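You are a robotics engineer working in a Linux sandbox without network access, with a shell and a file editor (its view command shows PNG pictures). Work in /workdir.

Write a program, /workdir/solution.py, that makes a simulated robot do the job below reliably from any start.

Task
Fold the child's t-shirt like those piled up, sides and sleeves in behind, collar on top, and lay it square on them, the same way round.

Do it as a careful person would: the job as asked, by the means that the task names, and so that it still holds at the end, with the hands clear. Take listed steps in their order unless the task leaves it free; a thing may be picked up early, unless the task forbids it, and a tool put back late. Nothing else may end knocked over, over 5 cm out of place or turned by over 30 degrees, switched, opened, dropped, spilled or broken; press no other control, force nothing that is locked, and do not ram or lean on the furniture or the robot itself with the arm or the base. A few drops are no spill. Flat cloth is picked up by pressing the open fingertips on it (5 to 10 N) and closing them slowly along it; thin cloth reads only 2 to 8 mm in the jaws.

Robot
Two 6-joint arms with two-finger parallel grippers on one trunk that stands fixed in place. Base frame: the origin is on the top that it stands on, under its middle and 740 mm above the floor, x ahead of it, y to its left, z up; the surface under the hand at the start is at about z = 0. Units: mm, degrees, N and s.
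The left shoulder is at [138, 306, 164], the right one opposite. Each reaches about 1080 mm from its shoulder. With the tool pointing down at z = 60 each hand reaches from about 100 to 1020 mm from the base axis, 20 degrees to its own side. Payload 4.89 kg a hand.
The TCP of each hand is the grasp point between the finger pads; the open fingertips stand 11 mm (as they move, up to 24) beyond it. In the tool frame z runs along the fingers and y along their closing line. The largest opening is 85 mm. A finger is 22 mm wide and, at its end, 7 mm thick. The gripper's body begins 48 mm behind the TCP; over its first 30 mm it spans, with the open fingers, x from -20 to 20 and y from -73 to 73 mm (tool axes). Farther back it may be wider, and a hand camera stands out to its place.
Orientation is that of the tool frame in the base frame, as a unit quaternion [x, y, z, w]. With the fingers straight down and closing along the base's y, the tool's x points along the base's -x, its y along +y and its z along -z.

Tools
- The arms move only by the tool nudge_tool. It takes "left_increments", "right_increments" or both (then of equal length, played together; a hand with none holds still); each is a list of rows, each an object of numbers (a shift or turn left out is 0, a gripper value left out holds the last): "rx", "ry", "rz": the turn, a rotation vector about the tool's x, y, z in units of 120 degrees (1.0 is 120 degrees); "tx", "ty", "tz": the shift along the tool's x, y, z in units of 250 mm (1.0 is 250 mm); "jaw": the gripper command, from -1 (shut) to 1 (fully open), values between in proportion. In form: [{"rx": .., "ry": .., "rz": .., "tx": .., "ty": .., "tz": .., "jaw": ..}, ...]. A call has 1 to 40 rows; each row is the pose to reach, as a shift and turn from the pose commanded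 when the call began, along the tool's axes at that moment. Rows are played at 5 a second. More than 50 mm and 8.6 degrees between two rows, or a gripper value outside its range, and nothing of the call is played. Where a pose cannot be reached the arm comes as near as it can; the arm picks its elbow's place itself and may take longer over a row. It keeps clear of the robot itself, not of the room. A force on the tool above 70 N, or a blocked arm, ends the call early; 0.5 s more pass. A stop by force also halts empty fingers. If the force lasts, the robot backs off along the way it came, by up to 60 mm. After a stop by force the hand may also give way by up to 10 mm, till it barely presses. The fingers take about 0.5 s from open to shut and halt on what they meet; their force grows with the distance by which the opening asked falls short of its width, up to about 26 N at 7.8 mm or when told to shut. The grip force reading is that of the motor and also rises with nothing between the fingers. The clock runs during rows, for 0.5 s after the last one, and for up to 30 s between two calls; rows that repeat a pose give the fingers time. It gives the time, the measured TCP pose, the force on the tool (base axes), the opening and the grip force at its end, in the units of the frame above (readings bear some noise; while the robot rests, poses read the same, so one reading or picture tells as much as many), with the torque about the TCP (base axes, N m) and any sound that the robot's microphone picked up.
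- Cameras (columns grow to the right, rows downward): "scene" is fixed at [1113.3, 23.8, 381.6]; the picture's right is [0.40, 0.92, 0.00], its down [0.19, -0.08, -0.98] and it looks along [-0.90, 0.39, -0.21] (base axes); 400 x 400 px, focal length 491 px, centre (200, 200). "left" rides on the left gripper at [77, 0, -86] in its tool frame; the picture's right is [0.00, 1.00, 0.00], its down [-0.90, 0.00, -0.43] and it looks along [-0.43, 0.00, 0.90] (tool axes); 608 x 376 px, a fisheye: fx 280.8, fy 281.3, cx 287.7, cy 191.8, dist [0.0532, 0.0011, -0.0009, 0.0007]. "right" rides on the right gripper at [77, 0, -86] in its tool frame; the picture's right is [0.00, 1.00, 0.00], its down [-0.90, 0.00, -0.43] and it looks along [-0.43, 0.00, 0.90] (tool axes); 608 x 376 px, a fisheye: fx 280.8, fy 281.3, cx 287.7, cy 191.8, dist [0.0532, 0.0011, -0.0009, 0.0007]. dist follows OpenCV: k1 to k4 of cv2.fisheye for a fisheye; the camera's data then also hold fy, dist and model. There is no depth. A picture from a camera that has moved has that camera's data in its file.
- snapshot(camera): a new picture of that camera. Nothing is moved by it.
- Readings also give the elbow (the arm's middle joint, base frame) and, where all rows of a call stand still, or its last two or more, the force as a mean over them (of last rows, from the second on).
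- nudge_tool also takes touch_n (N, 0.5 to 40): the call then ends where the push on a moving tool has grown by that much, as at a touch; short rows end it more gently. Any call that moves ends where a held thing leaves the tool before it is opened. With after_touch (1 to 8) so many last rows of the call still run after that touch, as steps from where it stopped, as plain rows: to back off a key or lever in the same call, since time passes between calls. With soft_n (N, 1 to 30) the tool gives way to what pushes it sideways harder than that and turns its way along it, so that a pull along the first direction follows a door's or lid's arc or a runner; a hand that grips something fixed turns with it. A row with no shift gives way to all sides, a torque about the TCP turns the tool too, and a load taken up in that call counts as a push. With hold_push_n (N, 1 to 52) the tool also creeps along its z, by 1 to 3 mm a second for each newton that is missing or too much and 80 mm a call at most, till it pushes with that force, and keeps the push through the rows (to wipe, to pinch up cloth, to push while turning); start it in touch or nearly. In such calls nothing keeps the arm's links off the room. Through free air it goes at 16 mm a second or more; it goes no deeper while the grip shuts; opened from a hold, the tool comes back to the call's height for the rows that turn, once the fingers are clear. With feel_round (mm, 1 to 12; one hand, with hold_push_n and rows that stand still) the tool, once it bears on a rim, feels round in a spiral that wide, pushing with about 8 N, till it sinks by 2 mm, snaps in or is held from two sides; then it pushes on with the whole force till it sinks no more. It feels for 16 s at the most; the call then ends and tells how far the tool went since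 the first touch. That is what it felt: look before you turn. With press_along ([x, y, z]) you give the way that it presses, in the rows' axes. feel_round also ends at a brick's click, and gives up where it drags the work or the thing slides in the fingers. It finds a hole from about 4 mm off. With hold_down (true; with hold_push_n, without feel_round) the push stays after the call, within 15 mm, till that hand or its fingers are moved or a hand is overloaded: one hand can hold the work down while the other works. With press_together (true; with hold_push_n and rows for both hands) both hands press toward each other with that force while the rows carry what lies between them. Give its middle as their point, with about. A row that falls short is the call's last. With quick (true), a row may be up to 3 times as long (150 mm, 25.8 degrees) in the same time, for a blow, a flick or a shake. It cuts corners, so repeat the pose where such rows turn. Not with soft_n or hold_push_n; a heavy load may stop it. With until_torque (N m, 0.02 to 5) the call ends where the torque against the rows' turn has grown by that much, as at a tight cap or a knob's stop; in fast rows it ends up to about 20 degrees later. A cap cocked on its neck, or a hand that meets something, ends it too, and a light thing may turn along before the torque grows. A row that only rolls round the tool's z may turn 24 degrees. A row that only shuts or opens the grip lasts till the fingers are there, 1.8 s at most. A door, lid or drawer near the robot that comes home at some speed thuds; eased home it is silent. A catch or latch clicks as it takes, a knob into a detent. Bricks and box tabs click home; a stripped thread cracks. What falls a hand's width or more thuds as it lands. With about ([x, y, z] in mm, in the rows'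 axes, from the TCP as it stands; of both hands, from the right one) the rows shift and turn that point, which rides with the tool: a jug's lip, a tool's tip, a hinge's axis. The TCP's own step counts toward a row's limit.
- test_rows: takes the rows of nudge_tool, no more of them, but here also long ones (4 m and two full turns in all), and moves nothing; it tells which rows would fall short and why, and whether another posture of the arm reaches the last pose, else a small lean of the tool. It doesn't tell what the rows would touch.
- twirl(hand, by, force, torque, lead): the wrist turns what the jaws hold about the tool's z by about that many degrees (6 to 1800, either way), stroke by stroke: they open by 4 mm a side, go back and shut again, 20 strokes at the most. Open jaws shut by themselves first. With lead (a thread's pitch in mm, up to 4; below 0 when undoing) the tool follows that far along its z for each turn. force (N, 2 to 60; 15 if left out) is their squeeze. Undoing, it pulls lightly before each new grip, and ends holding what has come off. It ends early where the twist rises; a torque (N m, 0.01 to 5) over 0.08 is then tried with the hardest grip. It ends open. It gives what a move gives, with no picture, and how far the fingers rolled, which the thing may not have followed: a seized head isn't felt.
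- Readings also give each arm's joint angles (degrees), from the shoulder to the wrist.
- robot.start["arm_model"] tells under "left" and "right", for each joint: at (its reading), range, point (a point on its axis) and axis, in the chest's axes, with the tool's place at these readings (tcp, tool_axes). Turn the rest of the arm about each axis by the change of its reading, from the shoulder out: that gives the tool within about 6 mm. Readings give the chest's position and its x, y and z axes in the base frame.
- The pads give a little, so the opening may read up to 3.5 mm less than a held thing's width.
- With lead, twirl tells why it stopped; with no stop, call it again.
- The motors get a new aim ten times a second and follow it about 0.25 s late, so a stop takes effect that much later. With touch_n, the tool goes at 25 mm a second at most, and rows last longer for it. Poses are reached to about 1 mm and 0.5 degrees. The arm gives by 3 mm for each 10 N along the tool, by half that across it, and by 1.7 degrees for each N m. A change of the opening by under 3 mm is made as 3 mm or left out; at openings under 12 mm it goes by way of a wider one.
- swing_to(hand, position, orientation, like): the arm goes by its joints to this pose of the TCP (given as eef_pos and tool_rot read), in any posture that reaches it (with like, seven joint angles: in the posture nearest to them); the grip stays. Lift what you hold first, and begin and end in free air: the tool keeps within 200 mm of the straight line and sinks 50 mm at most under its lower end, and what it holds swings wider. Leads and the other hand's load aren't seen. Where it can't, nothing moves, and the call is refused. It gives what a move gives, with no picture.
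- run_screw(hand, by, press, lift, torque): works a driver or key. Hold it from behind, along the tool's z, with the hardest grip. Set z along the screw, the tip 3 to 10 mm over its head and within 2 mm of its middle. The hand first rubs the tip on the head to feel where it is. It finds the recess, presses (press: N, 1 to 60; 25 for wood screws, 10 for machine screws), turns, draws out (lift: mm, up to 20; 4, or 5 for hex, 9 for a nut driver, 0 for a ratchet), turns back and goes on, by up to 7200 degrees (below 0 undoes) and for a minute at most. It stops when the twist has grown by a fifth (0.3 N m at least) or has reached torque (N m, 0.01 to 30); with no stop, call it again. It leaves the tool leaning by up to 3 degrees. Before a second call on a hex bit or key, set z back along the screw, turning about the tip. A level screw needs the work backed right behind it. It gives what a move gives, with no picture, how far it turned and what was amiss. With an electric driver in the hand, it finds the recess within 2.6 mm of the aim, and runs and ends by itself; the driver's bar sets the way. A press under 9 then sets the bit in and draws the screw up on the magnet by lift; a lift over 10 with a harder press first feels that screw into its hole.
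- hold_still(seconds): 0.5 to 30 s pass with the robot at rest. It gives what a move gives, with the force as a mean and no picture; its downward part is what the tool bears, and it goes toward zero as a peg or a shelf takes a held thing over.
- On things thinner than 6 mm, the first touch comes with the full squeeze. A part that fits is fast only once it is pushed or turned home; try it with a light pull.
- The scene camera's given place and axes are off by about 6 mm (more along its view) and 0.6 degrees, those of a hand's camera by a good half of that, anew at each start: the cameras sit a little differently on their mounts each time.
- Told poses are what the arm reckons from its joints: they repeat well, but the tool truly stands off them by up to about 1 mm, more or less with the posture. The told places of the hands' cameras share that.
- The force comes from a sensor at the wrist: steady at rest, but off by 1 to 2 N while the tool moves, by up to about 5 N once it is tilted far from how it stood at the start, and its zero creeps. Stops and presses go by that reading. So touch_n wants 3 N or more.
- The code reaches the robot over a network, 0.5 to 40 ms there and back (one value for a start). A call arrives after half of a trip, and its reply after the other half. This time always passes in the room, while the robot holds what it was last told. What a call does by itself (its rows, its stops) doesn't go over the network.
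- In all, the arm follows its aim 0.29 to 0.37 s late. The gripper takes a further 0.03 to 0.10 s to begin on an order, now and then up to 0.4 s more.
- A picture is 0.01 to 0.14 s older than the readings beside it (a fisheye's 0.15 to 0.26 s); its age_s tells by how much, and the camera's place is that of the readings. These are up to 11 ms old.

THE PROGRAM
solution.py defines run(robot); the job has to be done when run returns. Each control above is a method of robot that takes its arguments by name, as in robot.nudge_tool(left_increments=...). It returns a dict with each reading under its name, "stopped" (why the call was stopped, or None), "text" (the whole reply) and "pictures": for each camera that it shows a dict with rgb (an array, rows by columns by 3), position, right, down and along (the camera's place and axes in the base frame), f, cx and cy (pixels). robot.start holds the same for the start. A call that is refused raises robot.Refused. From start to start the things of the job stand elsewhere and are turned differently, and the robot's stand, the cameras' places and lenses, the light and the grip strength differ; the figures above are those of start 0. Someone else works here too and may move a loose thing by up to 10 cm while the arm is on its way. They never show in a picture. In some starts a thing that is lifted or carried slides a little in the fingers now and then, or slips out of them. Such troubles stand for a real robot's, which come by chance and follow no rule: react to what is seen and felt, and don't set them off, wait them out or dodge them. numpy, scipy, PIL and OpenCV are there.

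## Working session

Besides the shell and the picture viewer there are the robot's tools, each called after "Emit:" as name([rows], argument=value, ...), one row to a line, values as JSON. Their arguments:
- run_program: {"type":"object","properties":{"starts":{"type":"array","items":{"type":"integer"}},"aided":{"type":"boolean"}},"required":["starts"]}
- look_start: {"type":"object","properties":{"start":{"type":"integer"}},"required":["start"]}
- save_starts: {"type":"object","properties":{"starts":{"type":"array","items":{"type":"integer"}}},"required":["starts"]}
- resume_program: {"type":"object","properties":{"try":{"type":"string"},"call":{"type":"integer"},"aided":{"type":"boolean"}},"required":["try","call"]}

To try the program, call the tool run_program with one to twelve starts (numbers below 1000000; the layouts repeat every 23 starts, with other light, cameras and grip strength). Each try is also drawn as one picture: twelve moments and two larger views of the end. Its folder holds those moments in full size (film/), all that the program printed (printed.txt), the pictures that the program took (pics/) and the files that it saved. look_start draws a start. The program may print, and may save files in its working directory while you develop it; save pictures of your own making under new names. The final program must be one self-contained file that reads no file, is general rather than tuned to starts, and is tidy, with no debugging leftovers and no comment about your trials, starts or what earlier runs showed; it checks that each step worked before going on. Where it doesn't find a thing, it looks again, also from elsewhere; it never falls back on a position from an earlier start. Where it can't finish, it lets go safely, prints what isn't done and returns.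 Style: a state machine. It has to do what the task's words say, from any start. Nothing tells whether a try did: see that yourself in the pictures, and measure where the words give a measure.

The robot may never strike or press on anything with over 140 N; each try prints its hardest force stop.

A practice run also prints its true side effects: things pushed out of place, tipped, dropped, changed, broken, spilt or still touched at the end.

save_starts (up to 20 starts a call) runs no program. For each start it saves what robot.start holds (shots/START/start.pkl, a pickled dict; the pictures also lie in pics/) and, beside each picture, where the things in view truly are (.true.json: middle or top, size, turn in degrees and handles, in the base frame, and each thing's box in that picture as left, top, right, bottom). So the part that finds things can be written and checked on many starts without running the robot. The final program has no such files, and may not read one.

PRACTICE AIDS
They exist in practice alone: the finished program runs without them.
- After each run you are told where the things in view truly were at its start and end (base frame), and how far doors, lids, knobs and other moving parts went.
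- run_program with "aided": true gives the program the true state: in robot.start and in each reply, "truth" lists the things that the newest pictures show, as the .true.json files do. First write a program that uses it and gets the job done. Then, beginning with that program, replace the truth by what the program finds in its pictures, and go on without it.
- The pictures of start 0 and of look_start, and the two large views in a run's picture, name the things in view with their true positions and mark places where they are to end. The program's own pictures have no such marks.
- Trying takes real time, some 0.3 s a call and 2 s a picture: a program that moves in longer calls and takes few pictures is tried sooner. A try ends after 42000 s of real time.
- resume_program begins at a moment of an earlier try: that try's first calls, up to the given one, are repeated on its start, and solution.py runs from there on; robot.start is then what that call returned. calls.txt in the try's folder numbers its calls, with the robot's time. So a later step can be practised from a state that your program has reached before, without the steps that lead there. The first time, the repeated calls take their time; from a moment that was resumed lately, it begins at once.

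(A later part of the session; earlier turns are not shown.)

```bash
cd /workdir; cat src/10_head* src/20_arms* src/30_camera*
```

```text
"""Spread out a crumpled t-shirt, fold it like those on the pile and lay it on them.

Lengths are in mm and angles in degrees, in the robot's base frame.  The pose of a hand
is [x, y, z, yaw, lean_x, lean_y]: the place of the shut fingertips, the turn about the
vertical, and how far the top of the hand leans toward x and y.
"""
import collections
import contextlib
import copy
import itertools
import math

import cv2
import numpy as np
from scipy import ndimage, optimize
from scipy.spatial import cKDTree
from scipy.spatial.transform import Rotation


class Setback(Exception):
    """A step did not work; the state machine looks again and carries on from what it sees."""


class NoRoom(Setback):
    """The arms cannot make a move with the shirt lying as it does."""


# ---------------------------------------------------------------- plane geometry

def length(v):
    return np.linalg.norm(v, axis=-1)


def unit(v):
    v = np.asarray(v, float)
    return v / np.maximum(length(v), 1e-9)[..., None]


def heading(v):
    v = np.asarray(v, float)
    return np.degrees(np.arctan2(v[..., 1], v[..., 0]))


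def towards(angle):
    angle = np.radians(angle)
    return np.stack([np.cos(angle), np.sin(angle)], -1)


def wrap(angle, period=360.0):
    return (angle + period / 2) % period - period / 2


def left_of(v):
    v = np.asarray(v, float)
    return np.stack([-v[..., 1], v[..., 0]], -1)


def turned(points, angle):
    points = np.asarray(points, float)
    return points * math.cos(math.radians(angle)) + left_of(points) * math.sin(math.radians(angle))


def at_height(points, z):
    points = np.asarray(points, float)[..., :2]
    return np.concatenate([points, np.broadcast_to(z, points.shape[:-1])[..., None]], -1)


def resample(polygon, step):
    """Evenly spaced points along a closed outline."""
    closed = np.vstack([polygon, polygon[:1]])
    run = np.concatenate([[0], np.cumsum(length(np.diff(closed, axis=0)))])
    at = np.linspace(0, run[-1], max(int(run[-1] / step), 3), endpoint=False)
    return np.column_stack([np.interp(at, run, closed[:, 0]), np.interp(at, run, closed[:, 1])])


# ---------------------------------------------------------------- the arms

HANDS = ("left", "right")
OTHER = {"left": "right", "right": "left"}
SIDE = {"left": 1, "right": -1}
SHOULDER = {"left": np.array([60.0, 420.0, 164.0]), "right": np.array([60.0, -420.0, 164.0])}
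UPPER_ARM, FOREARM, WRIST_OFFSET, WRIST_LINK, HAND_LENGTH = 425.0, 392.0, 134.0, 100.0, 266.0
FINGERTIP = 24.0
OPEN, THINNEST, THICKEST = 85.0, 0.9, 18.0
ROW_SHIFT, ROW_TURN = 46.0, 8.0
TRAVEL_HEIGHT = 130.0
FINGERS_DOWN = Rotation.from_quat([0, 1, 0, 0])
ROOMY, TIGHT = 18.0, -3.0
TRUNK = np.array([[-20, 0, 20, 76], [-15, 0, 85, 60]] + [[-25, 0, z, 30] for z in range(140, 1000, 45)], float)


def pose(place, z, yaw=0.0, lean=(0.0, 0.0)):
    return np.array([place[0], place[1], z, yaw, lean[0], lean[1]], float)


def raised(hand_pose, z):
    return pose(hand_pose, z, hand_pose[3], hand_pose[4:])


def swing(lean):
    lean = np.asarray(lean, float)
    return Rotation.from_rotvec(at_height(left_of(lean), 0.0), degrees=True)


def orientation(poses):
    yaw = poses[..., 3:4] * np.array([0.0, 0.0, 1.0])
    return swing(poses[..., 4:]) * Rotation.from_rotvec(yaw, degrees=True) * FINGERS_DOWN


def finger_reach(width):
    """How far the fingertips stand beyond the TCP at an opening."""
    return 11.0 + 0.92 * (math.sqrt(57.15 ** 2 - (width / 2 - 4.9) ** 2) - 43.0)


def arm_shape(hand, poses, width=45.0):
    """Spheres (n, k, 4) that cover an arm at these poses, and how far each is within reach."""
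    axes = orientation(poses).as_matrix()
    x, y, z = axes[..., 0], axes[..., 1], axes[..., 2]
    tip, shoulder = poses[:, :3], SHOULDER[hand]
    wrist = tip - HAND_LENGTH * z
    radius = length(wrist[:, :2] - shoulder[:2])
    bearing = heading(wrist - shoulder) + SIDE[hand] * np.degrees(
        np.arcsin(WRIST_OFFSET / np.maximum(radius, WRIST_OFFSET)))
    ahead = at_height(towards(bearing), 0.0)
    inward = -SIDE[hand] * at_height(towards(bearing + 90), 0.0)
    link = unit(np.cross(z, -SIDE[hand] * inward))
    knee = wrist - WRIST_LINK * link
    span = knee - WRIST_OFFSET * inward - shoulder
    out, far = (span * ahead).sum(-1), length(span)
    rise = np.arctan2(span[:, 2], out) + np.arccos(np.clip(
        (far ** 2 + UPPER_ARM ** 2 - FOREARM ** 2) / (2 * far * UPPER_ARM), -1, 1))
    elbow = shoulder + UPPER_ARM * at_height(ahead * np.cos(rise)[:, None], np.sin(rise))
    roll = np.degrees(np.arctan2(-(link * y).sum(-1), -(link * x).sum(-1)))
    roll = poses[:, 3] - bearing + wrap(roll - poses[:, 3] + bearing)
    slack = np.minimum.reduce([UPPER_ARM + FOREARM - 5 - far, far - 140, radius - WRIST_OFFSET - 25,
                               3 * (172 - abs(roll)), 3 * (165 - abs(bearing)), 3 * (68 - length(poses[:, 4:]))])
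    rods = [(shoulder - [0, 0, 130] + 0 * tip, shoulder + 0 * tip, 95, 3),
            (shoulder + 60 * inward, shoulder + 140 * inward, 88, 3),
            (0.8 * shoulder + 0.2 * elbow + 138 * inward, 0.15 * shoulder + 0.85 * elbow + 138 * inward, 66, 5),
            (elbow + 155 * inward, elbow + 30 * inward, 92, 3),
            (0.85 * elbow + 0.15 * (shoulder + span), shoulder + span, 48, 6),
            (shoulder + span, knee, 38, 3),
            (knee - 50 * link, wrist, 35, 3),
            (wrist - 15 * z, tip - 105 * z, 47, 5),
            (tip - 129 * z + 76 * x, tip - 125 * z + 55 * x, 23, 2),
            (tip - 86 * z - (width / 2 + 20) * y, tip - 86 * z + (width / 2 + 20) * y, 25, 3),
            (tip - 38 * z - (width / 2 + 4) * y, tip - 38 * z + (width / 2 + 4) * y, 15, 2),
            (tip - 12 * z - width / 2 * y, tip - 12 * z + width / 2 * y, 13, 2)]
    spheres = [np.column_stack([a + (b - a) * part, np.full(len(tip), size)])
               for a, b, size, count in rods for part in np.linspace(0, 1, count)]
    return np.stack(spheres, 1), slack


def gap(first, second):
    """The least distance between two sets of spheres, for each pose."""
    a, b = first[..., :3], np.swapaxes(second[..., :3], -1, -2)
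    apart = np.sqrt(abs((a * a).sum(-1)[..., :, None] + (b * b).sum(-2)[..., None, :] - 2 * a @ b))
    return ((apart - second[..., None, :, 3]).min(-1) - first[..., 3]).min(-1)


def own_room(hand, poses, width=45.0):
    """The spheres of one arm and its margin to its limits, to itself, to the trunk and to its fingertips' level."""
    spheres, slack = arm_shape(hand, poses, width)
    to_itself = gap(spheres[:, 23:], spheres[:, :10])
    to_level = (spheres[:, 20:-4, 2] - spheres[:, 20:-4, 3]).min(1) - poses[:, 2] + 12
    return spheres, np.minimum.reduce([slack, to_itself, gap(spheres[:, 6:], TRUNK), to_level])


def margins(paths, width=45.0):
    """The margins of both arms along paths of equal length."""
    (left, left_room), (right, right_room) = (own_room(h, np.atleast_2d(paths[h]), width) for h in HANDS)
    return np.minimum(np.minimum(left_room, right_room), gap(left, right))


def parked(hand):
    return pose((400, 520 * SIDE[hand]), 380)


def rows_through(keys, shift=ROW_SHIFT):
    """Split key poses of both hands into rows that the robot accepts; returns rows and key numbers."""
    count = max(len(path) for path in keys.values())
    keys = {h: np.array(list(path) + [path[-1]] * (count - len(path))) for h, path in keys.items()}
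    at = []
    for k in range(count - 1):
        steps = [path[k + 1] - path[k] for path in keys.values()]
        needed = max(max((length(s[:3]) + 0.5 * length(s[4:])) / shift, length(s[3:]) * 1.05 / ROW_TURN)
                     for s in steps)
        at.extend(k + np.arange(1, math.ceil(max(needed, 1)) + 1) / math.ceil(max(needed, 1)))
    return {h: np.column_stack([np.interp(at, range(count), c) for c in path.T]) for h, path in keys.items()}


def increments(start, poses):
    """Poses as the robot wants them: shifts and turns from a start, along the tool's axes there."""
    both = np.vstack([start, poses])
    turns = orientation(both)
    tcp = both[:, :3] - turns.apply([0, 0, FINGERTIP])
    angles = (turns[0].inv() * turns).as_rotvec(degrees=True)
    for k in range(1, len(angles)):
        if length(angles[k] - angles[k - 1]) > 180:
            angles[k] -= 360 * unit(angles[k])
    steps = np.hstack([turns[0].inv().apply(tcp - tcp[0]) / 250, angles / 120])[1:]
    return [dict(zip(("tx", "ty", "tz", "rx", "ry", "rz"), step.tolist())) for step in steps]


class Arms:
    """Moves both hands through poses and keeps track of what was commanded."""

    def __init__(self, robot):
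        self.robot = robot
        self.reading = robot.start
        self.shut = dict.fromkeys(HANDS, False)
        self.aim, self.way_back = {}, {}
        for hand in HANDS:
            self.aim[hand] = self.measured(hand)

    def measured(self, hand):
        turn = Rotation.from_quat(self.reading[hand + "_tool_rot"])
        along = turn.apply([0, 0, 1])
        lean = -unit(along[:2]) * math.degrees(math.acos(np.clip(-along[2], -1, 1)))
        yaw = heading((swing(lean).inv() * turn).apply([-1, 0, 0]))
        tip = np.array(self.reading[hand + "_eef_pos"]) + FINGERTIP * along
        bearing = heading(tip - SHOULDER[hand])
        near = self.aim[hand][3] if hand in self.aim else bearing
        return pose(tip, tip[2], near + wrap(yaw - near), lean)

    def width(self, hand):
        return self.reading[hand + "_width"]

    def holds(self, hand, least=THINNEST):
        return self.shut[hand] and least < self.width(hand) < THICKEST

    def play(self, rows, jaws=None, **options):
        """Send rows of poses, with an opening (one, or one a row) for some hands; returns why it stopped."""
        count = len(next(iter(rows.values())))
        for first in range(0, count, 40):
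            part, call = slice(first, first + 40), {}
            for hand, poses in rows.items():
                call[hand + "_increments"] = increments(self.aim[hand], poses[part])
                if jaws and hand in jaws:
                    for row, width in zip(call[hand + "_increments"], np.broadcast_to(jaws[hand], count)[part]):
                        row["jaw"] = float(2 * width / OPEN - 1)
                        self.shut[hand] = width == 0
            self.reading = self.robot.nudge_tool(**call, **options)
            stopped = self.reading["stopped"]
            for hand, poses in rows.items():
                self.aim[hand] = poses[part][-1]
                reached = self.measured(hand)
                if length(reached[:3] - self.aim[hand][:3]) > 10:
                    stopped = stopped or "the %s hand fell short" % hand
            if stopped:
                self.aim.update({hand: self.measured(hand) for hand in rows})
                return stopped
        return None

    def move(self, keys, jaws=None, shift=ROW_SHIFT, **options):
        """Move through key poses in straight lines; any stop that was not asked for is a setback."""
        rows = rows_through({h: [self.aim[h], *path] for h, path in keys.items()}, shift)
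        stopped = self.play(rows, jaws, **options)
        if stopped and not ("touch_n" in options and "as was asked" in stopped):
            raise Setback(stopped)
        return bool(stopped)

    def route(self, goals):
        """Key poses that take empty hands to their goals over the cloth and clear of each other."""
        goals = {h: goals.get(h, self.aim[h]) for h in HANDS}
        moving = [h for h in HANDS if length(goals[h] - self.aim[h]) > 1]
        above, end = ({h: raised(p[h], max(p[h][2], TRAVEL_HEIGHT)) if h in moving else p[h] for h in HANDS}
                      for p in (self.aim, goals))
        ways_out = [[above]]
        if self.way_back:
            back = {**above, **{h: self.way_back[h] for h in moving if h in self.way_back}}
            ways_out += [[back], [above, back]]
        routes = []
        for way_out in ways_out:
            start = way_out[-1]
            aside = {h: parked(h) if h in moving else start[h] for h in HANDS}
            detours = [[]] + [[{**start, h: end[h]}] for h in moving] + [[aside]]
            for hand in moving:
                upright = pose(start[hand] + 0.3 * (end[hand] - start[hand]) + [60, 0, 0, 0, 0, 0], 330, start[hand][3])
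                detours += [[{**start, hand: aside[hand]}, {**end, hand: aside[hand]}],
                            [{**start, hand: aside[hand]}, aside], [{**start, hand: upright}]]
            routes += [[self.aim, *way_out, *detour, end, goals] for detour in detours]
        best = None
        for stops in sorted(routes, key=len):
            lack = np.maximum(ROOMY - margins(rows_through({h: [stop[h] for stop in stops] for h in HANDS})), 0)
            cost = (lack ** 2).sum() + len(lack)
            if best is None or cost < best[0]:
                best = cost, stops
            if not lack.any():
                break
        stops = [b for a, b in zip(best[1], best[1][1:]) if any(length(a[h] - b[h]) > 1 for h in HANDS)]
        return {h: [stop[h] for stop in stops] or [goals[h]] for h in HANDS}

    def travel(self, goals, jaws=None):
        """Take the empty hands to their goals; jaws that open do so at the end."""
        keys, self.way_back = self.route(goals), {}
        rows = rows_through({h: [self.aim[h], *path] for h, path in keys.items()})
        late = np.arange(len(rows["left"]), 0, -1) <= 2
        stopped = self.play(rows, {h: np.where(late, width, np.clip(self.width(h), 30, width))
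                                   for h, width in (jaws or {}).items()})
        if stopped:
            raise Setback(stopped)

    def can_follow(self, paths):
        """Ask the robot whether its arms could get to the start of these paths and follow them."""
        count = max(len(path) for path in paths.values())
        paths = {h: paths.get(h, np.tile(parked(h), (count, 1))) for h in HANDS}
        route = rows_through({h: [self.aim[h], *keys] for h, keys in self.route({h: paths[h][0] for h in HANDS}).items()})
        some = np.linspace(0, len(route["left"]) - 1, 41 - count).round().astype(int)
        call = {h + "_increments": [dict(row, jaw=0.0) for row in
                                    increments(self.aim[h], np.vstack([route[h][some], paths[h][1:]]))] for h in HANDS}
        try:
            return "fall short" not in self.robot.test_rows(**call)["text"]
        except self.robot.Refused:
            return True

# ---------------------------------------------------------------- pictures

class Picture:
    """A picture of a hand camera, with the pixels that show the robot itself marked."""

    def __init__(self, data, hand, poses, widths):
        self.rgb = np.asarray(data["rgb"], np.float32)
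        self.place = np.array(data["position"], float)
        self.axes = np.array([data["right"], data["down"], data["along"]], float)
        self.focal = np.array([data["f"], data.get("fy", data["f"])])
        self.centre = np.array([data["cx"], data["cy"]])
        self.distortion = np.array(data["dist"], float)
        self.clear = np.ones(self.rgb.shape[:2], np.uint8)
        self.hide_fingers(poses[hand], widths[hand])
        self.hide_spheres(TRUNK)
        for arm in HANDS:
            spheres = arm_shape(arm, poses[arm][None], widths[arm])[0][0]
            self.hide_spheres(spheres[:20] if arm == hand else spheres)

    def pixels(self, points):
        ray = (np.asarray(points, float) - self.place) @ self.axes.T
        off_axis = length(ray[..., :2]) + 1e-9
        angle = np.arctan2(off_axis, ray[..., 2])
        bent = angle * np.polyval([*self.distortion[::-1], 1], np.minimum(angle, 1.5) ** 2)
        return self.centre + self.focal * ray[..., :2] * (bent / off_axis)[..., None]

    def hide(self, points):
        cv2.fillConvexPoly(self.clear, cv2.convexHull(self.pixels(points).round().astype(np.int32)), 0)

    def hide_fingers(self, hand_pose, width):
        turn, tip = orientation(hand_pose), finger_reach(width) - FINGERTIP
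        boxes = [((-24, 24), (-45, 45), (-100, -72))]
        for side in (-1, 1):
            inner = side * width / 2
            boxes.append(((-14, 14), (inner - 3 * side, inner + 13 * side), (tip - 45, tip + 3)))
            boxes.append(((-20, 20), (inner - 4 * side, inner + 30 * side), (-80, tip - 44)))
        for box in boxes:
            grid = list(itertools.product(*(np.linspace(a, b, 3) for a, b in box)))
            self.hide(hand_pose[:3] + turn.apply(grid))

    def hide_spheres(self, spheres):
        ring = towards(np.arange(0, 360, 30))
        for sphere in spheres:
            sight = sphere[:3] - self.place
            radius = min(1.3 * sphere[3] + 8, 0.35 * sphere[3] + 52)
            if unit(sight) @ self.axes[2] > 0.1 and length(sight) > 1.3 * radius:
                across = unit(np.cross(sight, self.axes[0] + 0.01 * self.axes[1]))
                self.hide(sphere[:3] + radius * ring @ [across, np.cross(unit(sight), across)])


class Plan:
    """The table seen from straight above: a square of cells, rows along x and columns along y."""

    def __init__(self, centre, half, cell=2.0):
        self.cell = cell
        self.corner = np.asarray(centre, float)[:2] - half
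        self.size = int(2 * half / cell)
        self.points = self.place(np.stack(np.mgrid[:self.size, :self.size], -1))

    def place(self, cells):
        return self.corner + np.asarray(cells, float) * self.cell

    def cells(self, points):
        return (np.asarray(points, float) - self.corner) / self.cell

    def sample(self, image, points, outside=0.0):
        cells = np.moveaxis(self.cells(np.atleast_2d(points)), -1, 0)
        return ndimage.map_coordinates(np.asarray(image, np.float32), cells, order=1, cval=outside)

    def fill(self, *polygons):
        mask = np.zeros((self.size, self.size), np.uint8)
        for polygon in polygons:
            cv2.fillPoly(mask, [(self.cells(polygon)[:, ::-1] * 8).round().astype(np.int32)], 1, shift=3)
        return mask > 0

    def outline(self, mask):
        contours, _ = cv2.findContours(mask.astype(np.uint8), cv2.RETR_EXTERNAL, cv2.CHAIN_APPROX_NONE)
        return self.place(max(contours, key=cv2.contourArea)[:, 0, ::-1])

    def depth(self, mask):
        """The distance to the edge of a mask: positive inside, negative outside."""
        inside, outside = (np.minimum(cv2.distanceTransform(m.astype(np.uint8), cv2.DIST_L2, 5), self.size)
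                           for m in (mask, ~mask))
        return np.where(mask, inside - 0.5, 0.5 - outside) * self.cell

    def project(self, picture, z):
        """What a picture shows at height z: colours, and where nothing hides them."""
        u, v = np.moveaxis(picture.pixels(at_height(self.points, z)).astype(np.float32), -1, 0)
        return (cv2.remap(picture.rgb, u, v, cv2.INTER_LINEAR, borderMode=cv2.BORDER_REPLICATE),
                cv2.remap(picture.clear, u, v, cv2.INTER_NEAREST) > 0)


def disc(radius):
    return cv2.getStructuringElement(cv2.MORPH_ELLIPSE, (2 * int(radius) + 1,) * 2)


def grown(mask, radius):
    return cv2.dilate(mask.astype(np.uint8), disc(radius)) > 0


def opened(mask, radius):
    return cv2.morphologyEx(mask.astype(np.uint8), cv2.MORPH_OPEN, disc(radius)) > 0


def patches(mask, least):
    """The connected parts of a mask that have at least so many cells, largest first."""
    count, labels, stats, _ = cv2.connectedComponentsWithStats(mask.astype(np.uint8))
    return [labels == k for k in sorted(range(1, count), key=lambda k: -stats[k, 4]) if stats[k, 4] >= least]


def colour_masks(rgb):
    """Masks of the cloth as a whole and of the red and the yellow half of the kite printed on its chest."""
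    red, green, blue = np.moveaxis(cv2.GaussianBlur(rgb, (0, 0), 0.7), -1, 0)
    total = red + green + blue + 20
    teal = opened((blue - red > 0.04 * total) & (green - red > 0.02 * total), 1)
    near = grown(teal, 12) & (red > 90)
    reds = opened(near & (red - green > 0.18 * total), 1)
    yellows = opened(near & ~reds & (np.minimum(red, green) - blue > 0.14 * total), 1)
    cloth = cv2.morphologyEx((teal | reds | yellows).astype(np.uint8), cv2.MORPH_CLOSE, disc(2))
    return ndimage.binary_fill_holes(cloth), reds, yellows
```

```bash
cd /workdir; cat src/40_scene* src/50_shirt*
```

```text
# ---------------------------------------------------------------- the table and the pile

def mirrored(half):
    """A whole outline from its right half, which runs from the bottom to the top."""
    half = np.array(half, float)
    return np.vstack([half, half[::-1] * [-1, 1]])


class Frame:
    """Where a shirt-shaped thing lies: its own y points to the collar."""

    def __init__(self, origin, collar):
        self.origin, self.collar = np.array(origin, float), float(wrap(collar))

    def place(self, points):
        return self.origin + turned(points, self.collar - 90)

    def own(self, points):
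        return turned(np.asarray(points, float) - self.origin, 90 - self.collar)


PILE_SIZE, PILE_TOP = np.array([180.0, 199.0]), 41.0
PILE_OUTLINE = mirrored([(68, -94), (82, -83), (85, 58), (76, 73), (52, 83), (45, 92), (20, 84), (1, 82)])
PILE_KITE = np.array([0.0, -10.0])


def find_table(pictures, known):
    """The table's edges as (outward normal, offset): straight edges at z = 0 in two pictures or more."""
    plan, edges = Plan((450, 0), 880, 4.0), []
    for picture in pictures:
        rgb, clear = plan.project(picture, 0.0)
        clear = ~grown(~clear | colour_masks(rgb)[0], 5)
        smooth = cv2.GaussianBlur(np.log(rgb + 15), (0, 0), 1.2)
        dx, dy = np.gradient(smooth, axis=(0, 1))
        xx, yy, xy = (cv2.blur((a * b).sum(-1), (3, 3)) for a, b in ((dx, dx), (dy, dy), (dx, dy)))
        strength = np.sqrt(np.hypot(xx - yy, 2 * xy))
        keep = clear & (strength > 0.012)
        edges.append((plan.points[keep], heading(np.column_stack([(xx - yy)[keep], 2 * xy[keep]])) / 2,
                      np.minimum(strength[keep] / 0.04, 1)))
    offsets = np.arange(-400, 1300, 4.0)
    support = np.zeros((360, len(offsets) - 1))
    for angle in range(360):
        votes = []
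        for points, normal, weight in edges:
            along = abs(wrap(normal - angle, 180)) < 10
            votes.append(np.histogram(points[along] @ towards(angle), offsets, weights=weight[along])[0])
        votes = np.sort(ndimage.gaussian_filter1d(np.array(votes), 1, axis=1), axis=0)
        support[angle] = votes[-2] * (offsets[:-1] > (known @ towards(angle)).max() + 40)
    first = int(np.argmax(support.max(1).reshape(4, 90).sum(0)))
    table = []
    for angle in range(first, 360, 90):
        votes = support[angle]
        peaks = np.nonzero((votes >= max(20, 0.45 * votes.max())) & (votes == ndimage.maximum_filter1d(votes, 9)))[0]
        if len(peaks):
            table.append((towards(angle), offsets[peaks[0]] + 2))
    return table


def table_margin(table, points):
    return np.min([np.full(points.shape[:-1], 1000.0)] + [offset - points @ normal for normal, offset in table], 0)


def pile_margin(pile, points):
    beyond = abs(pile.own(points)) - PILE_SIZE / 2
    return length(np.maximum(beyond, 0)) + np.minimum(beyond.max(-1), 0)


class Sight:
    """The cloth that a picture shows at a height, laid out on a plan."""

    def __init__(self, picture, centre, half, z):
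        self.picture, self.z = picture, z
        self.plan = Plan(centre, half)
        rgb, clear = self.plan.project(picture, z)
        self.cloth, self.reds, self.yellows = (mask & clear for mask in colour_masks(rgb))
        self.clear = ~grown(~clear, 2)
        self.keep(self.cloth)

    def keep(self, mask):
        self.cloth = mask
        self.depth = self.plan.depth(mask)

    def keep_largest(self, allowed=True):
        """Keep only the largest piece of cloth where it is allowed; returns whether there is one."""
        parts = patches(opened(self.cloth & allowed, 1), 1000)
        if parts:
            self.keep(parts[0])
        return bool(parts)

    def points(self):
        return self.plan.points[self.cloth]

    def depth_at(self, points):
        return self.plan.sample(self.depth, points, -50)

    def shows(self, points):
        return self.plan.sample(self.clear, points) > 0.9

    def behind(self, points):
        """Where points in space appear on the plan."""
        eye = self.picture.place
        return eye[:2] + (points[:, :2] - eye[:2]) * ((eye[2] - self.z) / (eye[2] - points[:, 2]))[:, None]

    def kites(self, least=300):
        """The frames of the kite prints with so many mm2 of each half in view; the yellow is on the wearer's right."""
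        kites = []
        for patch in patches(grown((self.reds | self.yellows) & self.cloth, 1), 2 * least / self.plan.cell ** 2):
            halves = [self.plan.points[patch & colour] for colour in (self.reds, self.yellows)]
            if min(len(half) for half in halves) * self.plan.cell ** 2 > least:
                red, yellow = (half.mean(0) for half in halves)
                kites.append(Frame((red + yellow) / 2, heading(yellow - red) - 90))
        return kites

    def settle(self, rim, guess, turns=(0,)):
        """Fit the points of a rim to the cloth's edge; returns their frame and the share that matches."""
        def misses(p):
            points = Frame(guess.origin + p[:2], guess.collar + p[2]).place(rim)
            return self.depth_at(points) * self.shows(points)

        def slopes(p):
            return np.column_stack([misses(p + step) - misses(p - step) for step in 0.5 * np.eye(3)])

        best = min((optimize.least_squares(misses, [0.0, 0.0, turn], slopes, loss="cauchy", f_scale=4,
                                           x_scale=5, max_nfev=25, xtol=1e-3) for turn in turns),
                   key=lambda result: result.cost)
        frame = Frame(guess.origin + best.x[:2], guess.collar + best.x[2])
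        return frame, np.mean((abs(best.fun) < 8) & self.shows(frame.place(rim)))


def find_piles(sight):
    """Whatever looks like a folded shirt, as (frame, share of its outline that matches)."""
    found = []
    for kite in sight.kites():
        frame, match = sight.settle(resample(PILE_OUTLINE, 6), Frame(kite.place(-PILE_KITE), kite.collar), (-10, 0, 10))
        if match > 0.4 and length(frame.own(kite.origin) - PILE_KITE) < 25:
            found.append((frame, match))
    return found


# ---------------------------------------------------------------- the shirt

SHIRT_HALF = [(140, 0), (140, 224), (177, 221), (214, 295), (112, 343), (55, 367), (45, 380), (1, 370)]
SHIRT = mirrored(SHIRT_HALF)
SHIRT_KITE = np.array([0.0, 280.0])
HEM_CORNER, CUFF_CORNER = np.array(SHIRT_HALF[0], float), np.array(SHIRT_HALF[3], float)
FOLD_LINE = 80.0
TUCKED_HALF = [(FOLD_LINE, 0), (FOLD_LINE, 352), *SHIRT_HALF[5:]]


def along(corners, step=6.0):
    """Evenly spaced points along an open line."""
    corners = np.array(corners, float)
    return np.vstack([np.linspace(a, b, max(int(length(b - a) / step), 1), endpoint=False)
                      for a, b in zip(corners, corners[1:])])


class Tip:
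    """A place where the cloth's outline sticks out, the way out of the cloth, and how unlike a sewn corner it is."""

    def __init__(self, sight, place, flaw=0.0):
        cloth = sight.points()
        self.place, self.flaw = np.array(place, float), flaw
        self.outward = unit(self.place - cloth[length(cloth - self.place) < 45].mean(0))


def find_tips(sight):
    """The convex corners of the cloth's outline, those with straight edges at a right angle first."""
    rim = ndimage.gaussian_filter1d(resample(sight.plan.outline(sight.cloth), 2), 0.8, axis=0, mode="wrap")
    before, after = np.roll(rim, 12, 0) - rim, np.roll(rim, -12, 0) - rim
    sharpness = (unit(before) * unit(after)).sum(-1)
    sharpness[sight.depth_at(rim + 0.3 * (before + after)) < 0] = -1
    peaks = (sharpness > -0.7) & (sharpness == ndimage.maximum_filter1d(sharpness, 21, mode="wrap"))
    tips = []
    for peak in np.nonzero(peaks)[0]:
        edges = [rim[(peak + way * np.arange(4, 28)) % len(rim)] for way in (-1, 1)]
        fits = [np.linalg.svd(edge - edge.mean(0))[1:] for edge in edges]
        crooked = sum(spread[1] for spread, _ in fits) / 5
        tips.append(Tip(sight, rim[peak], crooked + 4 * abs(fits[0][1][0] @ fits[1][1][0])))
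    return sorted(tips, key=lambda tip: tip.flaw)


def farthest_tip(sight, near, radius, way):
    """The part of the cloth round a place that lies farthest along a way, or None."""
    cloth = sight.points()
    cloth = cloth[length(cloth - near) < radius]
    if len(cloth) == 0:
        return None
    reach = cloth @ way
    return Tip(sight, cloth[reach > reach.max() - 3].mean(0))


def find_hem(sight, tips, kite):
    """The shirt's frame, if its hem and the lower ends of its sides lie open; else None."""
    edges = [along([(side * HEM_CORNER[0], 0), (side * HEM_CORNER[0], 130)]) for side in (-1, 1)]
    edges.append(along([-HEM_CORNER, HEM_CORNER]))
    rim, inside = np.vstack(edges), along([(-100, 40), (-100, 140), (100, 140), (100, 40)], 20)
    found = []
    for first, second in itertools.permutations(tips, 2):
        guess = Frame((first.place + second.place) / 2, heading(second.place - first.place) + 90)
        if 210 < length(second.place - first.place) < 310 and np.median(abs(sight.depth_at(guess.place(rim)))) < 18:
            frame, match = sight.settle(rim, guess)
            least = min(np.mean(abs(sight.depth_at(frame.place(edge))) < 15) for edge in edges)
            agrees = kite is None or length(frame.own(kite.origin) - SHIRT_KITE) < 70
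            cornered = np.all(sight.depth_at(frame.place([-HEM_CORNER, HEM_CORNER])) > -35)
            if least > 0.65 and agrees and cornered and np.all(sight.depth_at(frame.place(inside)) > 0):
                found.append((match, frame))
    return max(found, key=lambda f: f[0])[1] if found else None


def find_cuffs(sight, frame):
    """The outer corners of both sleeves, if they stick out about where a shirt in this frame has them; else None."""
    cuffs = []
    for side in (-1, 1):
        way = unit(frame.place((side, 0.45)) - frame.origin)
        tip = farthest_tip(sight, frame.place(CUFF_CORNER * [side, 1]), 80, way)
        if tip is None or side * frame.own(tip.place)[0] < 165 or sight.depth_at(tip.place + 20 * way) > -12:
            return None
        cuffs.append(tip)
    return cuffs


class Sheet:
    """A face-up shirt with some sides (-1, 1) folded in, and how far its outline is from a smooth one's."""

    def __init__(self, sight, kite, tucked):
        right, left = (np.array(TUCKED_HALF if side in tucked else SHIRT_HALF, float) for side in (1, -1))
        outline = np.vstack([right, left[::-1] * [-1, 1]])
        rim = resample(outline, 6)
        body = rim[(abs(rim[:, 0]) < 100) | (rim[:, 1] < 190)]
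        chest, _ = sight.settle(body - SHIRT_KITE, kite, (-6, 6))
        self.frame = Frame(chest.place(-SHIRT_KITE), chest.collar)
        self.kite = chest.own(kite.origin)
        self.lack = np.percentile(-sight.depth_at(self.frame.place(body)), 95)
        beyond = -sight.plan.depth(sight.plan.fill(self.frame.place(outline)))[sight.cloth]
        across = self.frame.own(sight.points())[:, 0]
        self.excess = {side: beyond[side * across > 0].max(initial=0) for side in (-1, 1)}
        self.sleeves_out = all(sight.depth_at(self.frame.place((side * 155, 265))) > 0
                               for side in (-1, 1) if side not in tucked)
        self.loose = [side for side in tucked if self.excess[side] > 19]
        self.stray = max([0] + [self.excess[side] for side in (-1, 1) if side not in tucked])

    def is_smooth(self):
        return self.lack < 11 and self.stray < 25 and length(self.kite) < 18 and self.sleeves_out


class Box:
    """A folded shirt measured by its outline: the frame at the middle of its lower edge, its width and length."""

    def __init__(self, sight, kite):
        rim = resample(sight.plan.outline(sight.cloth), 3)
        normals = heading(np.roll(rim, 3, 0) - np.roll(rim, -3, 0))
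        chest = kite
        for window in (45, 25, 12):
            off = wrap(normals - chest.collar, 90)
            straight = (abs(off) < window) & (chest.own(rim)[:, 1] < 45)
            chest = Frame(kite.origin, chest.collar + off[straight].sum() / max(straight.sum(), 1))
        levels = chest.own(sight.points())
        bottom, top = levels[:, 1].min(), levels[:, 1].max()
        rows = [row for row in (levels[abs(levels[:, 1] - y) < 3, 0] for y in np.linspace(bottom + 25, top - 50, 9))]
        left, right = (np.median([end(row) for row in rows]) for end in (np.min, np.max))
        columns = [levels[abs(levels[:, 0] - x) < 3, 1] for x in np.linspace(left, right, 9)[1:-1]]
        bottom = np.median([column.min() for column in columns])
        self.frame = Frame(chest.place(((left + right) / 2, bottom)), chest.collar)
        self.width, self.base, self.length = right - left + 2, np.ptp(rows[0]) + 2, top - bottom + 2
        self.kite = self.frame.own(kite.origin)
        own = self.frame.own(rim)
        beyond = np.maximum(abs(own[:, 0]) - self.width / 2, -own[:, 1])
        self.excess = beyond.max()
        self.lack = np.percentile(-beyond[own[:, 1] < self.length - 55], 90)

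    def is_neat(self):
        return (160 < self.width < 200 and 180 < self.length < 217 and abs(self.kite[0]) < 15
                and abs(self.length - self.kite[1] - (SHIRT[:, 1].max() - SHIRT_KITE[1])) < 17
                and self.excess < 14 and self.lack < 14)

    def is_square_on(self, pile):
        return (self.is_neat() and length(pile.own(self.frame.place((0, self.length / 2)))) < 15
                and abs(wrap(self.frame.collar - pile.collar)) < 8)
```

```bash
cd /workdir; cat src/60_plan* src/70_hands*
```

```text
# ---------------------------------------------------------------- planning moves with cloth in the hands

WORK_CENTRE = np.array([370.0, 0.0])
RIDGE, FOLD_BITE = 22.0, 34.0
TUNE = dict(height=140.0, back=0.9, hem=80.0, top=80.0, z=-1.0, zh=1.0, zs=2.0, stroke=40.0, ih=36.0, ip=36.0)
PINCH_WIDTH, STROKE = 45.0, 40.0
CRAMPED_SPAN = 290.0


class Grip:
    """A pinch: one fingertip stays at the place while the other sweeps the cloth in from outward."""

    def __init__(self, place, outward):
        self.place, self.outward = np.array(place, float), unit(outward)

    @classmethod
    def at_tip(cls, tip):
        return cls(tip.place - 38 * tip.outward, tip.outward)


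class Carry:
    """What one hand does: its grip, the stations (place, height, turn) from there on, and its way off the cloth."""

    def __init__(self, grip, stations, leave, stroke=STROKE):
        self.grip, self.leave, self.stroke = grip, unit(leave), stroke
        yaw = wrap(heading(grip.outward) - 90, 180)
        self.keys = np.array([pose(place, z, yaw + turn) for place, z, turn in [(grip.place, 0, 0), *stations]])
        own = np.eye(len(self.keys))
        self.blend = np.vstack([own[[0, 0]], between(own), own[[-1, -1]]])

    def swept(self, keys):
        """Poses all along the way, from above the grip to above the place where the hand leaves."""
        poses = self.blend @ keys
        poses[:2, :2] += PINCH_WIDTH / 2 * self.grip.outward
        poses[-2:, :2] += self.stroke * self.leave
        poses[[0, -1], 2] += TRAVEL_HEIGHT, 50
        return poses

    def allowed(self, changes):
        """Changes of yaw and lean at the key poses, less what would spoil the pinch."""
        across = at_height(left_of(self.grip.outward), 0.0)[[2, 0, 1]]
        return np.vstack([(changes[0] @ across) * across, changes[1:]])


def between(keys, count=4):
    at = np.linspace(0, len(keys) - 1, count * (len(keys) - 1) + 1)
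    return np.column_stack([np.interp(at, range(len(keys)), column) for column in np.transpose(keys)])


def crowding(left, right):
    """How far two arms, each given as (spheres, margins), are from having ample room at each pose."""
    return sum(np.maximum(ROOMY - margin, 0) ** 2 for margin in (left[1], right[1], gap(left[0], right[0])))


def ways_round(carries):
    """The upright key poses for the ways round that the wrists may take the grips, with their crowding."""
    options = {h: [(None, own_room(h, parked(h)[None]))] for h in HANDS}
    for hand, carry in carries.items():
        turned_keys = [carry.keys + [0, 0, 0, turn, 0, 0] for turn in (0, -180, 180)]
        options[hand] = [(keys, own_room(hand, carry.swept(keys))) for keys in turned_keys]
    ways = []
    for (left_keys, left), (right_keys, right) in itertools.product(*options.values()):
        keys = {h: k for h, k in zip(HANDS, (left_keys, right_keys)) if h in carries}
        twist = sum(abs(k[:, 3]).max() for k in keys.values())
        ways.append((math.sqrt(crowding(left, right).max()) + 0.01 * twist, keys))
    return sorted(ways, key=lambda way: way[0])


def lean_clear(carries, keys):
    """Lean and turn the hands at their key poses till the arms have room; returns the keys and the merit lost."""
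    def leant(x):
        return {h: keys[h] + np.pad(carries[h].allowed(changes), ((0, 0), (3, 0)))
                for h, changes in zip(keys, x.reshape(len(keys), -1, 3))}

    def cost(x):
        arms, nudged = {h: own_room(h, parked(h)[None]) for h in HANDS}, {}
        for hand, path in leant(x).items():
            poses = carries[hand].swept(path)
            arms[hand], *nudged[hand] = (own_room(hand, poses + 0.2 * step) for step in (0, *np.eye(6)[3:]))
        crowded, slopes = crowding(*arms.values()), []
        for hand, carry in carries.items():
            change = [crowding(*{**arms, hand: arm}.values()) - crowded for arm in nudged[hand]]
            slopes.append(carry.allowed(carry.blend.T @ np.transpose(change) / 0.2))
        return crowded.sum() + (weights * x * x).sum(), np.ravel(slopes) + 2 * weights * x

    weights = np.ravel([np.outer([0.08] + [0.01] * (len(k) - 2) + [0.02], [5, 1, 1]) for k in keys.values()])
    paths = leant(optimize.minimize(cost, 0 * weights, jac=True, method="L-BFGS-B", options=dict(maxfun=80, ftol=3e-4)).x)
    margin = margins({h: carries[h].swept(paths[h]) if h in carries else parked(h) for h in HANDS}).min()
    pinch_lean, lean = (max(length(path[part, 4:]).max() for path in paths.values()) for part in (slice(1), slice(None)))
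    if margin < TIGHT or pinch_lean > 30:
        return paths, math.inf
    twist = max(abs(paths[h] - keys[h])[:, 3].max() for h in keys)
    return paths, 0.6 * (pinch_lean + twist) + 0.3 * lean + 2 * max(ROOMY - 4 - margin, 0)


class Move:
    """Carries by hand, with the frame that the cloth is laid down in and the merit of doing it that way."""

    def __init__(self, merit, carries, frame, flip=False):
        self.merit, self.carries, self.frame, self.flip = merit, carries, frame, flip


def best_move(moves, possible=None, sequel=None, tries=8):
    """The possible move that keeps most of its merit once the arms' room, now and for its sequel, is counted."""
    likely = []
    for move in sorted(moves, key=lambda move: -move.merit):
        if len(likely) >= 2 * tries and move.merit < likely[2 * tries - 1][0]:
            break
        ways = ways_round(move.carries)
        likely += [(move.merit - 0.25 * crowded, move, keys) for crowded, keys in ways[:3] if crowded < ways[0][0] + 25]
        likely.sort(key=lambda option: -option[0])
    best = -math.inf, None, None
    for number, (hope, move, keys) in enumerate(likely[:3 * tries]):
        if best[1] and (hope < best[0] + 4 or number >= tries):
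            break
        keys, loss = lean_clear(move.carries, keys)
        if sequel and move.merit - loss > best[0]:
            loss += sequel(move.frame)
        if move.merit - loss > best[0]:
            if not possible or possible({h: carry.swept(keys[h]) for h, carry in move.carries.items()}):
                best = move.merit - loss, move, keys
    if best[1] is None:
        raise NoRoom("the arms have no room for the move")
    move = best[1]
    move.merit = best[0]
    for hand, carry in move.carries.items():
        carry.keys = best[2][hand]
    return move


def trouble(moves):
    """How much merit the best of some later moves would lose."""
    try:
        return -best_move(moves, tries=3).merit
    except NoRoom:
        return 150.0


def either_way(first, second, frame, merit=0.0):
    """Both ways of sharing two carries between the hands, the one with uncrossed arms first."""
    if first.grip.place[1] < second.grip.place[1]:
        first, second = second, first
    return [Move(merit, dict(left=first, right=second), frame),
            Move(merit, dict(left=copy.copy(second), right=copy.copy(first)), frame)]


def shortlist(merits, frames, each=5):
    """The numbers of the best few frames for each direction, not too close to each other."""
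    chosen = []
    for collar in np.unique(frames[:, 2]):
        numbers = np.nonzero((frames[:, 2] == collar) & (merits > merits.max() - 120))[0]
        for _ in range(each):
            if len(numbers):
                chosen.append(numbers[np.argmax(merits[numbers])])
                numbers = numbers[length(frames[numbers, :2] - frames[chosen[-1], :2]) > 45]
    return chosen


class Ground:
    """How much room there is at each place of the table to lay cloth down."""

    def __init__(self, table, pile):
        self.plan = Plan(WORK_CENTRE, 900, 10.0)
        points = self.plan.points
        shoulders = [length(points - SHOULDER[hand][:2]) for hand in HANDS]
        self.off_pile = pile_margin(pile, points) - 15
        self.off_robot = np.minimum(np.minimum(*shoulders) - 85, length(np.maximum(points, [0, -math.inf])) - 60)
        self.usable = np.minimum.reduce([self.off_pile, self.off_robot, table_margin(table, points),
                                         900 - np.maximum(*shoulders), points[..., 0] + 30])
        self.handy = np.minimum(self.usable - 45, np.minimum(*shoulders) - 250)

    def places(self, outline, reach, start, corners):
        """The better frames, with merits, for laying an outline down so that some corners can be taken next.

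        The hands are so far to each side and come from y = start.
        """
        rim = resample(outline, 40)
        body = np.vstack([rim, *(rim.mean(0) + part * (rim[::2] - rim.mean(0)) for part in (0.35, 0.7))])
        grips = np.array([(-reach, -15), (reach, -15), (-reach, 40), (reach, 40)])
        trail = along([(-60, start - 40), (60, start - 40)], 40)
        swept = along([(-reach, 0), (-reach, start), (reach, start), (reach, 0)], 40)
        origins = np.stack(np.mgrid[80:700:20, -460:461:20], -1).reshape(-1, 2).astype(float)
        merits, frames = [], []
        for collar in range(0, 360, 15):
            def room(field, points, enough=0):
                return np.minimum(self.plan.sample(field, origins[:, None] + turned(points, collar - 90), -300), enough)

            under = room(self.usable, body, 50)
            merits.append(under.min(1) + 8 * np.minimum(under, 0).mean(1)
                          + 2 * room(self.usable, grips).min(1) + 0.5 * room(self.off_pile, trail).min(1)
                          + 4 * room(self.off_robot, swept).min(1) + room(self.handy, corners).sum(1)
                          - 0.1 * length(origins + turned(rim.mean(0), collar - 90) - WORK_CENTRE))
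            frames.append(np.column_stack([origins, np.full(len(origins), collar)]))
        merits, frames = np.concatenate(merits), np.concatenate(frames)
        better = merits > min(merits.max() - 45, 0)
        return merits[better], frames[better]


def drawing_out(ground, grip, hands=HANDS):
    """Moves in which one hand lifts the shirt clear of the table and lays it down in a line."""
    hang = 440.0
    shape = mirrored([(30, -40), (80, 130), (80, 300), (40, 400)])
    merits, frames = ground.places(shape, 10, hang + 40, [(0, 0), (-20, 365), (50, 365)])
    merits = merits - 25 * abs(np.cos(np.radians(frames[:, 2])))
    for number in shortlist(merits, frames):
        frame = Frame(frames[number, :2], frames[number, 2])
        leave = -towards(frame.collar)
        turn = float(wrap(heading(leave) - heading(grip.outward)))
        stations = [(grip.place, 300, 0), (frame.place((0, hang)), hang + 30, turn), (frame.origin, 10, turn)]
        for hand in sorted(hands, key=lambda h: length(grip.place - SHOULDER[h][:2])):
            yield Move(merits[number] - 0.03 * abs(turn), {hand: Carry(grip, stations, leave)}, frame)


def two_handed(merits, frames, across, turns):
    """Ratings for turning a pair of grips by these angles, as (rating, number, index of the left hand's grip)."""
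    for left in (0, 1):
        before, after = (towards(heading(across) + turn + 180 * (1 - left))[..., 1] for turn in (0, turns))
        rating = merits - 0.05 * abs(turns) - 200 * (np.maximum(-0.2 - after, 0) + max(-0.5 - before, 0))
        yield from ((rating[number], number, left) for number in shortlist(rating, frames))


# How the shirt behaves when held by two tips: how far apart the hands are, how far it hangs below them,
# and, with the first tip toward -x, the outline that it comes to lie in and the corners to be taken next.
Drape = collections.namedtuple("Drape", "span hang shape corners")


def spreading(ground, grips, body, drape, flips, cramped):
    """Moves in which both hands lift the shirt, hold it so far apart and lay it down as a sheet.

    flips gives the merit of turning it over (True) and of not doing so (False), where these are allowed.
    A cramped move drags the sheet less far and ends with the hands nearer to each other.
    """
    span, hang, shape, corners = drape.span, drape.hang, np.array(drape.shape), np.array(drape.corners)
    middle, across = (grips[0].place + grips[1].place) / 2, grips[1].place - grips[0].place
    if left_of(across) @ (body - middle) < 0:
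        grips, across, shape, corners = grips[::-1], -across, shape * [-1, 1], corners * [-1, 1]
    drag, last_span = (60, CRAMPED_SPAN) if cramped else (110, span)
    shape = np.clip(shape, [-180, -math.inf], [180, math.inf]) if cramped else shape

    def carry(grip, side, frame, mirror, turn):
        start, top = (frame.place(mirror * [side * apart / 2, hang + drag]) for apart in (length(across), span))
        halfway = (middle + frame.place((0, hang + drag))) / 2 + side * turned(across, turn / 2) / 2
        stations = [(grip.place, 130, 0), (halfway, 0.5 * hang + 120, turn / 2), (start, hang + 50, turn),
                    (top, hang + 20, turn), (frame.place(mirror * [side * last_span / 2, 0]), 8, turn)]
        leave = turned(mirror * turned(grip.outward, -heading(across)), frame.collar - 90)
        return Carry(grip, stations, leave, 10 if cramped else STROKE)

    for flip, bonus in flips.items():
        mirror = np.array([-1 if flip else 1, 1])
        merits, frames = ground.places(shape * mirror, last_span / 2 - 10, hang + drag, corners * mirror)
        turns = wrap(frames[:, 2] - 90 + 180 * flip - heading(across))
        for rating, number, left in two_handed(merits, frames, across, turns):
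            frame = Frame(frames[number, :2], frames[number, 2])
            pair = [carry(grip, side, frame, mirror, turns[number]) for grip, side in zip(grips, (-1, 1))]
            yield Move(rating + bonus - 40 * cramped, dict(left=pair[left], right=pair[1 - left]), frame, flip)


def tucking(shirt, side):
    """Moves in which both hands pinch up the fold line, lift it till the sleeve hangs, and lay it on the flap."""
    outward, pair = shirt.place((side, 0)) - shirt.origin, []
    for line, y, taut in ((TUNE["hem"] - RIDGE, 16, -1), (TUNE["top"] - RIDGE, 336, 1)):
        top, end = (shirt.place((side * x, y + taut)) for x in (line - TUNE["back"] * TUNE["height"], line + 2))
        pair.append(Carry(Grip(shirt.place((side * line, y)), outward), [(top, TUNE["height"], 0), (end, 9, 0)], outward,
                          TUNE["stroke"]))
    return either_way(*pair, shirt)


class Packet:
    """A shirt that is folded in half, or will be once it is lifted by pinches so far from its fold."""

    def __init__(self, fold, width, size, bite):
        self.fold, self.width, self.size, self.bite = fold, width, size, bite

    def carries(self, target, floor, stroke=STROKE):
        """The two carries that lay the packet down on a floor with its fold at the target's origin."""
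        fold, hang, turn = self.fold, self.size - self.bite, float(wrap(target.collar - self.fold.collar))
        middle = (fold.place((0, self.size)) + target.place((0, self.size + 30))) / 2
        for side in (-1, 1):
            x = side * (self.width / 2 - TUNE["ih" if self.bite == RIDGE else "ip"])
            stations = [(fold.place((x, self.bite + 0.9 * hang)), hang + 25, 0),
                        (middle + turned((x, 0), fold.collar - 90 + turn / 2), floor + hang + 30, turn / 2),
                        (target.place((x + side, self.size + 30)), floor + hang + 15, turn),
                        (target.place((x + side, self.bite - 5)), floor + 15, turn)]
            yield Carry(Grip(fold.place((x, self.bite)), -towards(fold.collar)), stations, -towards(target.collar), stroke)

    def at(self, fold):
        return Packet(fold, self.width, self.size, FOLD_BITE)


def stacking(packet, pile):
    """Moves in which both hands lay the packet on the pile; where room is short, with less of a stroke as they leave."""
    target = Frame(pile.place((0, -packet.size / 2)), pile.collar)
    return [move for merit, stroke in ((0, STROKE), (-4, 8))
            for move in either_way(*packet.carries(target, PILE_TOP, stroke), target, merit)]


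def readying(ground, packet, pile):
    """Moves in which both hands lay the packet on the table, turned about like the pile."""
    shape = mirrored([(packet.width / 2 + 15, -35), (packet.width / 2 + 25, packet.size + 15)])
    merits, frames = ground.places(shape, packet.width / 2, packet.size + 80, mirrored([(45, FOLD_BITE)]))
    merits -= 0.15 * abs(wrap(frames[:, 2] - pile.collar)) + 0.02 * length(frames[:, :2] - packet.fold.origin)
    turns = wrap(frames[:, 2] - packet.fold.collar)
    for rating, number, left in two_handed(merits, frames, towards(packet.fold.collar - 90), turns):
        frame = Frame(frames[number, :2], frames[number, 2])
        pair = list(packet.carries(frame, 0.0))
        yield Move(rating, dict(left=pair[left], right=pair[1 - left]), frame)

# ---------------------------------------------------------------- handling cloth

def opening_rows(key, outward, widths, heights):
    """Poses that keep the inner fingertip where the shut tips of a key pose are while the jaws change."""
    edge, closing, fingers = orientation(key).as_matrix().T
    closing = closing * np.sign(closing[:2] @ outward)
    return np.array([key + np.r_[fingers * (FINGERTIP - finger_reach(width)) + closing * width / 2
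                                 + [0, 0, height + 11 * abs(edge[2])], 0, 0, 0]
                     for width, height in zip(widths, heights)])


class Hands(Arms):
    """The ways in which the hands take cloth, carry it and let it go."""

    def picture(self, hand):
        data = self.robot.snapshot(camera=hand)["pictures"][hand]
        return Picture(data, hand, {h: self.measured(h) for h in HANDS}, {h: self.width(h) for h in HANDS})

    def hover(self, carries):
        goals = {h: parked(h) for h in HANDS}
        for hand, carry in carries.items():
            goals[hand] = opening_rows(carry.keys[0], carry.grip.outward, [PINCH_WIDTH], [TRAVEL_HEIGHT])[0]
        self.travel(goals, dict.fromkeys(carries, PINCH_WIDTH))

    def pinch(self, carries, height):
        """Press the open fingertips on the cloth at this height, draw them shut along it and lift a little."""
        widths = PINCH_WIDTH * np.array([1, 1, 1, 1, 1, 1, 0.75, 0.5, 0.25, 0, 0, 0, 0, 0])
        heights = height + np.array([88, 48, 18, 5, 0.2, 0, 0, 0, 0, 0, 0.1, 0.2, 0.3, 12])
        rows = {h: opening_rows(c.keys[0], c.grip.outward, widths, heights) for h, c in carries.items()}
        stopped = self.play(rows, dict.fromkeys(carries, widths))
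        if stopped:
            raise Setback(stopped)

    def check_grips(self, hands, least=THINNEST):
        for hand in hands:
            if not self.holds(hand, least):
                raise Setback("the %s hand holds too little cloth" % hand)

    def follow(self, carries, first, last=None, shift=ROW_SHIFT):
        """Carry the cloth through some of the key poses."""
        self.move({h: carry.keys[first:last] for h, carry in carries.items()}, shift=shift)
        self.check_grips(carries)

    def draw_taut(self, carries):
        """Move the hands apart till the cloth pulls, and keep them a little nearer than that from there on."""
        left, right = (carries[hand].keys for hand in HANDS)
        level = {hand: [raised(carry.keys[-2], self.aim[hand][2])] for hand, carry in carries.items()}
        if self.move(level, shift=10, touch_n=3):
            across = left[-2:, :2] - right[-2:, :2]
            spare = np.maximum(length(across) - length(self.aim["left"][:2] - self.aim["right"][:2]) + 8, 0)
            left[-2:, :2] -= unit(across) * spare[:, None] / 2
            right[-2:, :2] += unit(across) * spare[:, None] / 2
        self.check_grips(carries)

    def let_go(self, carries):
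        """Open, and stroke the pinched ridge flat on the way out."""
        rows = {}
        for hand, carry in carries.items():
            low = opening_rows(self.aim[hand], carry.leave, [10, 20, 30, 30], [0, 0, 0, 0.2])
            sweep = [low[-1] + np.r_[carry.leave * carry.stroke * part, up, 0, 0, 0]
                     for part, up in ((0.35, 1), (0.7, 3), (0.95, 20), (1, 50))]
            rows[hand] = np.vstack([low, sweep])
        stopped = self.play(rows, dict.fromkeys(carries, [30] * 8))
        if stopped:
            raise Setback(stopped)


    def release(self, hands):
        """Open these hands where they are and draw them up."""
        if hands:
            self.play({h: self.aim[h] + np.outer([1, 2, 3, 25, 50], [0, 0, 1, 0, 0, 0]) for h in hands},
                      dict.fromkeys(hands, PINCH_WIDTH))

    def put_down(self):
        """Lower whatever the hands hold and let it go."""
        holding = [h for h in HANDS if self.holds(h)]
        if holding:
            self.play(rows_through({h: [self.aim[h], raised(self.aim[h], min(self.aim[h][2], PILE_TOP + 30))]
                                    for h in holding}))
        self.release([h for h in HANDS if self.shut[h]])
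```

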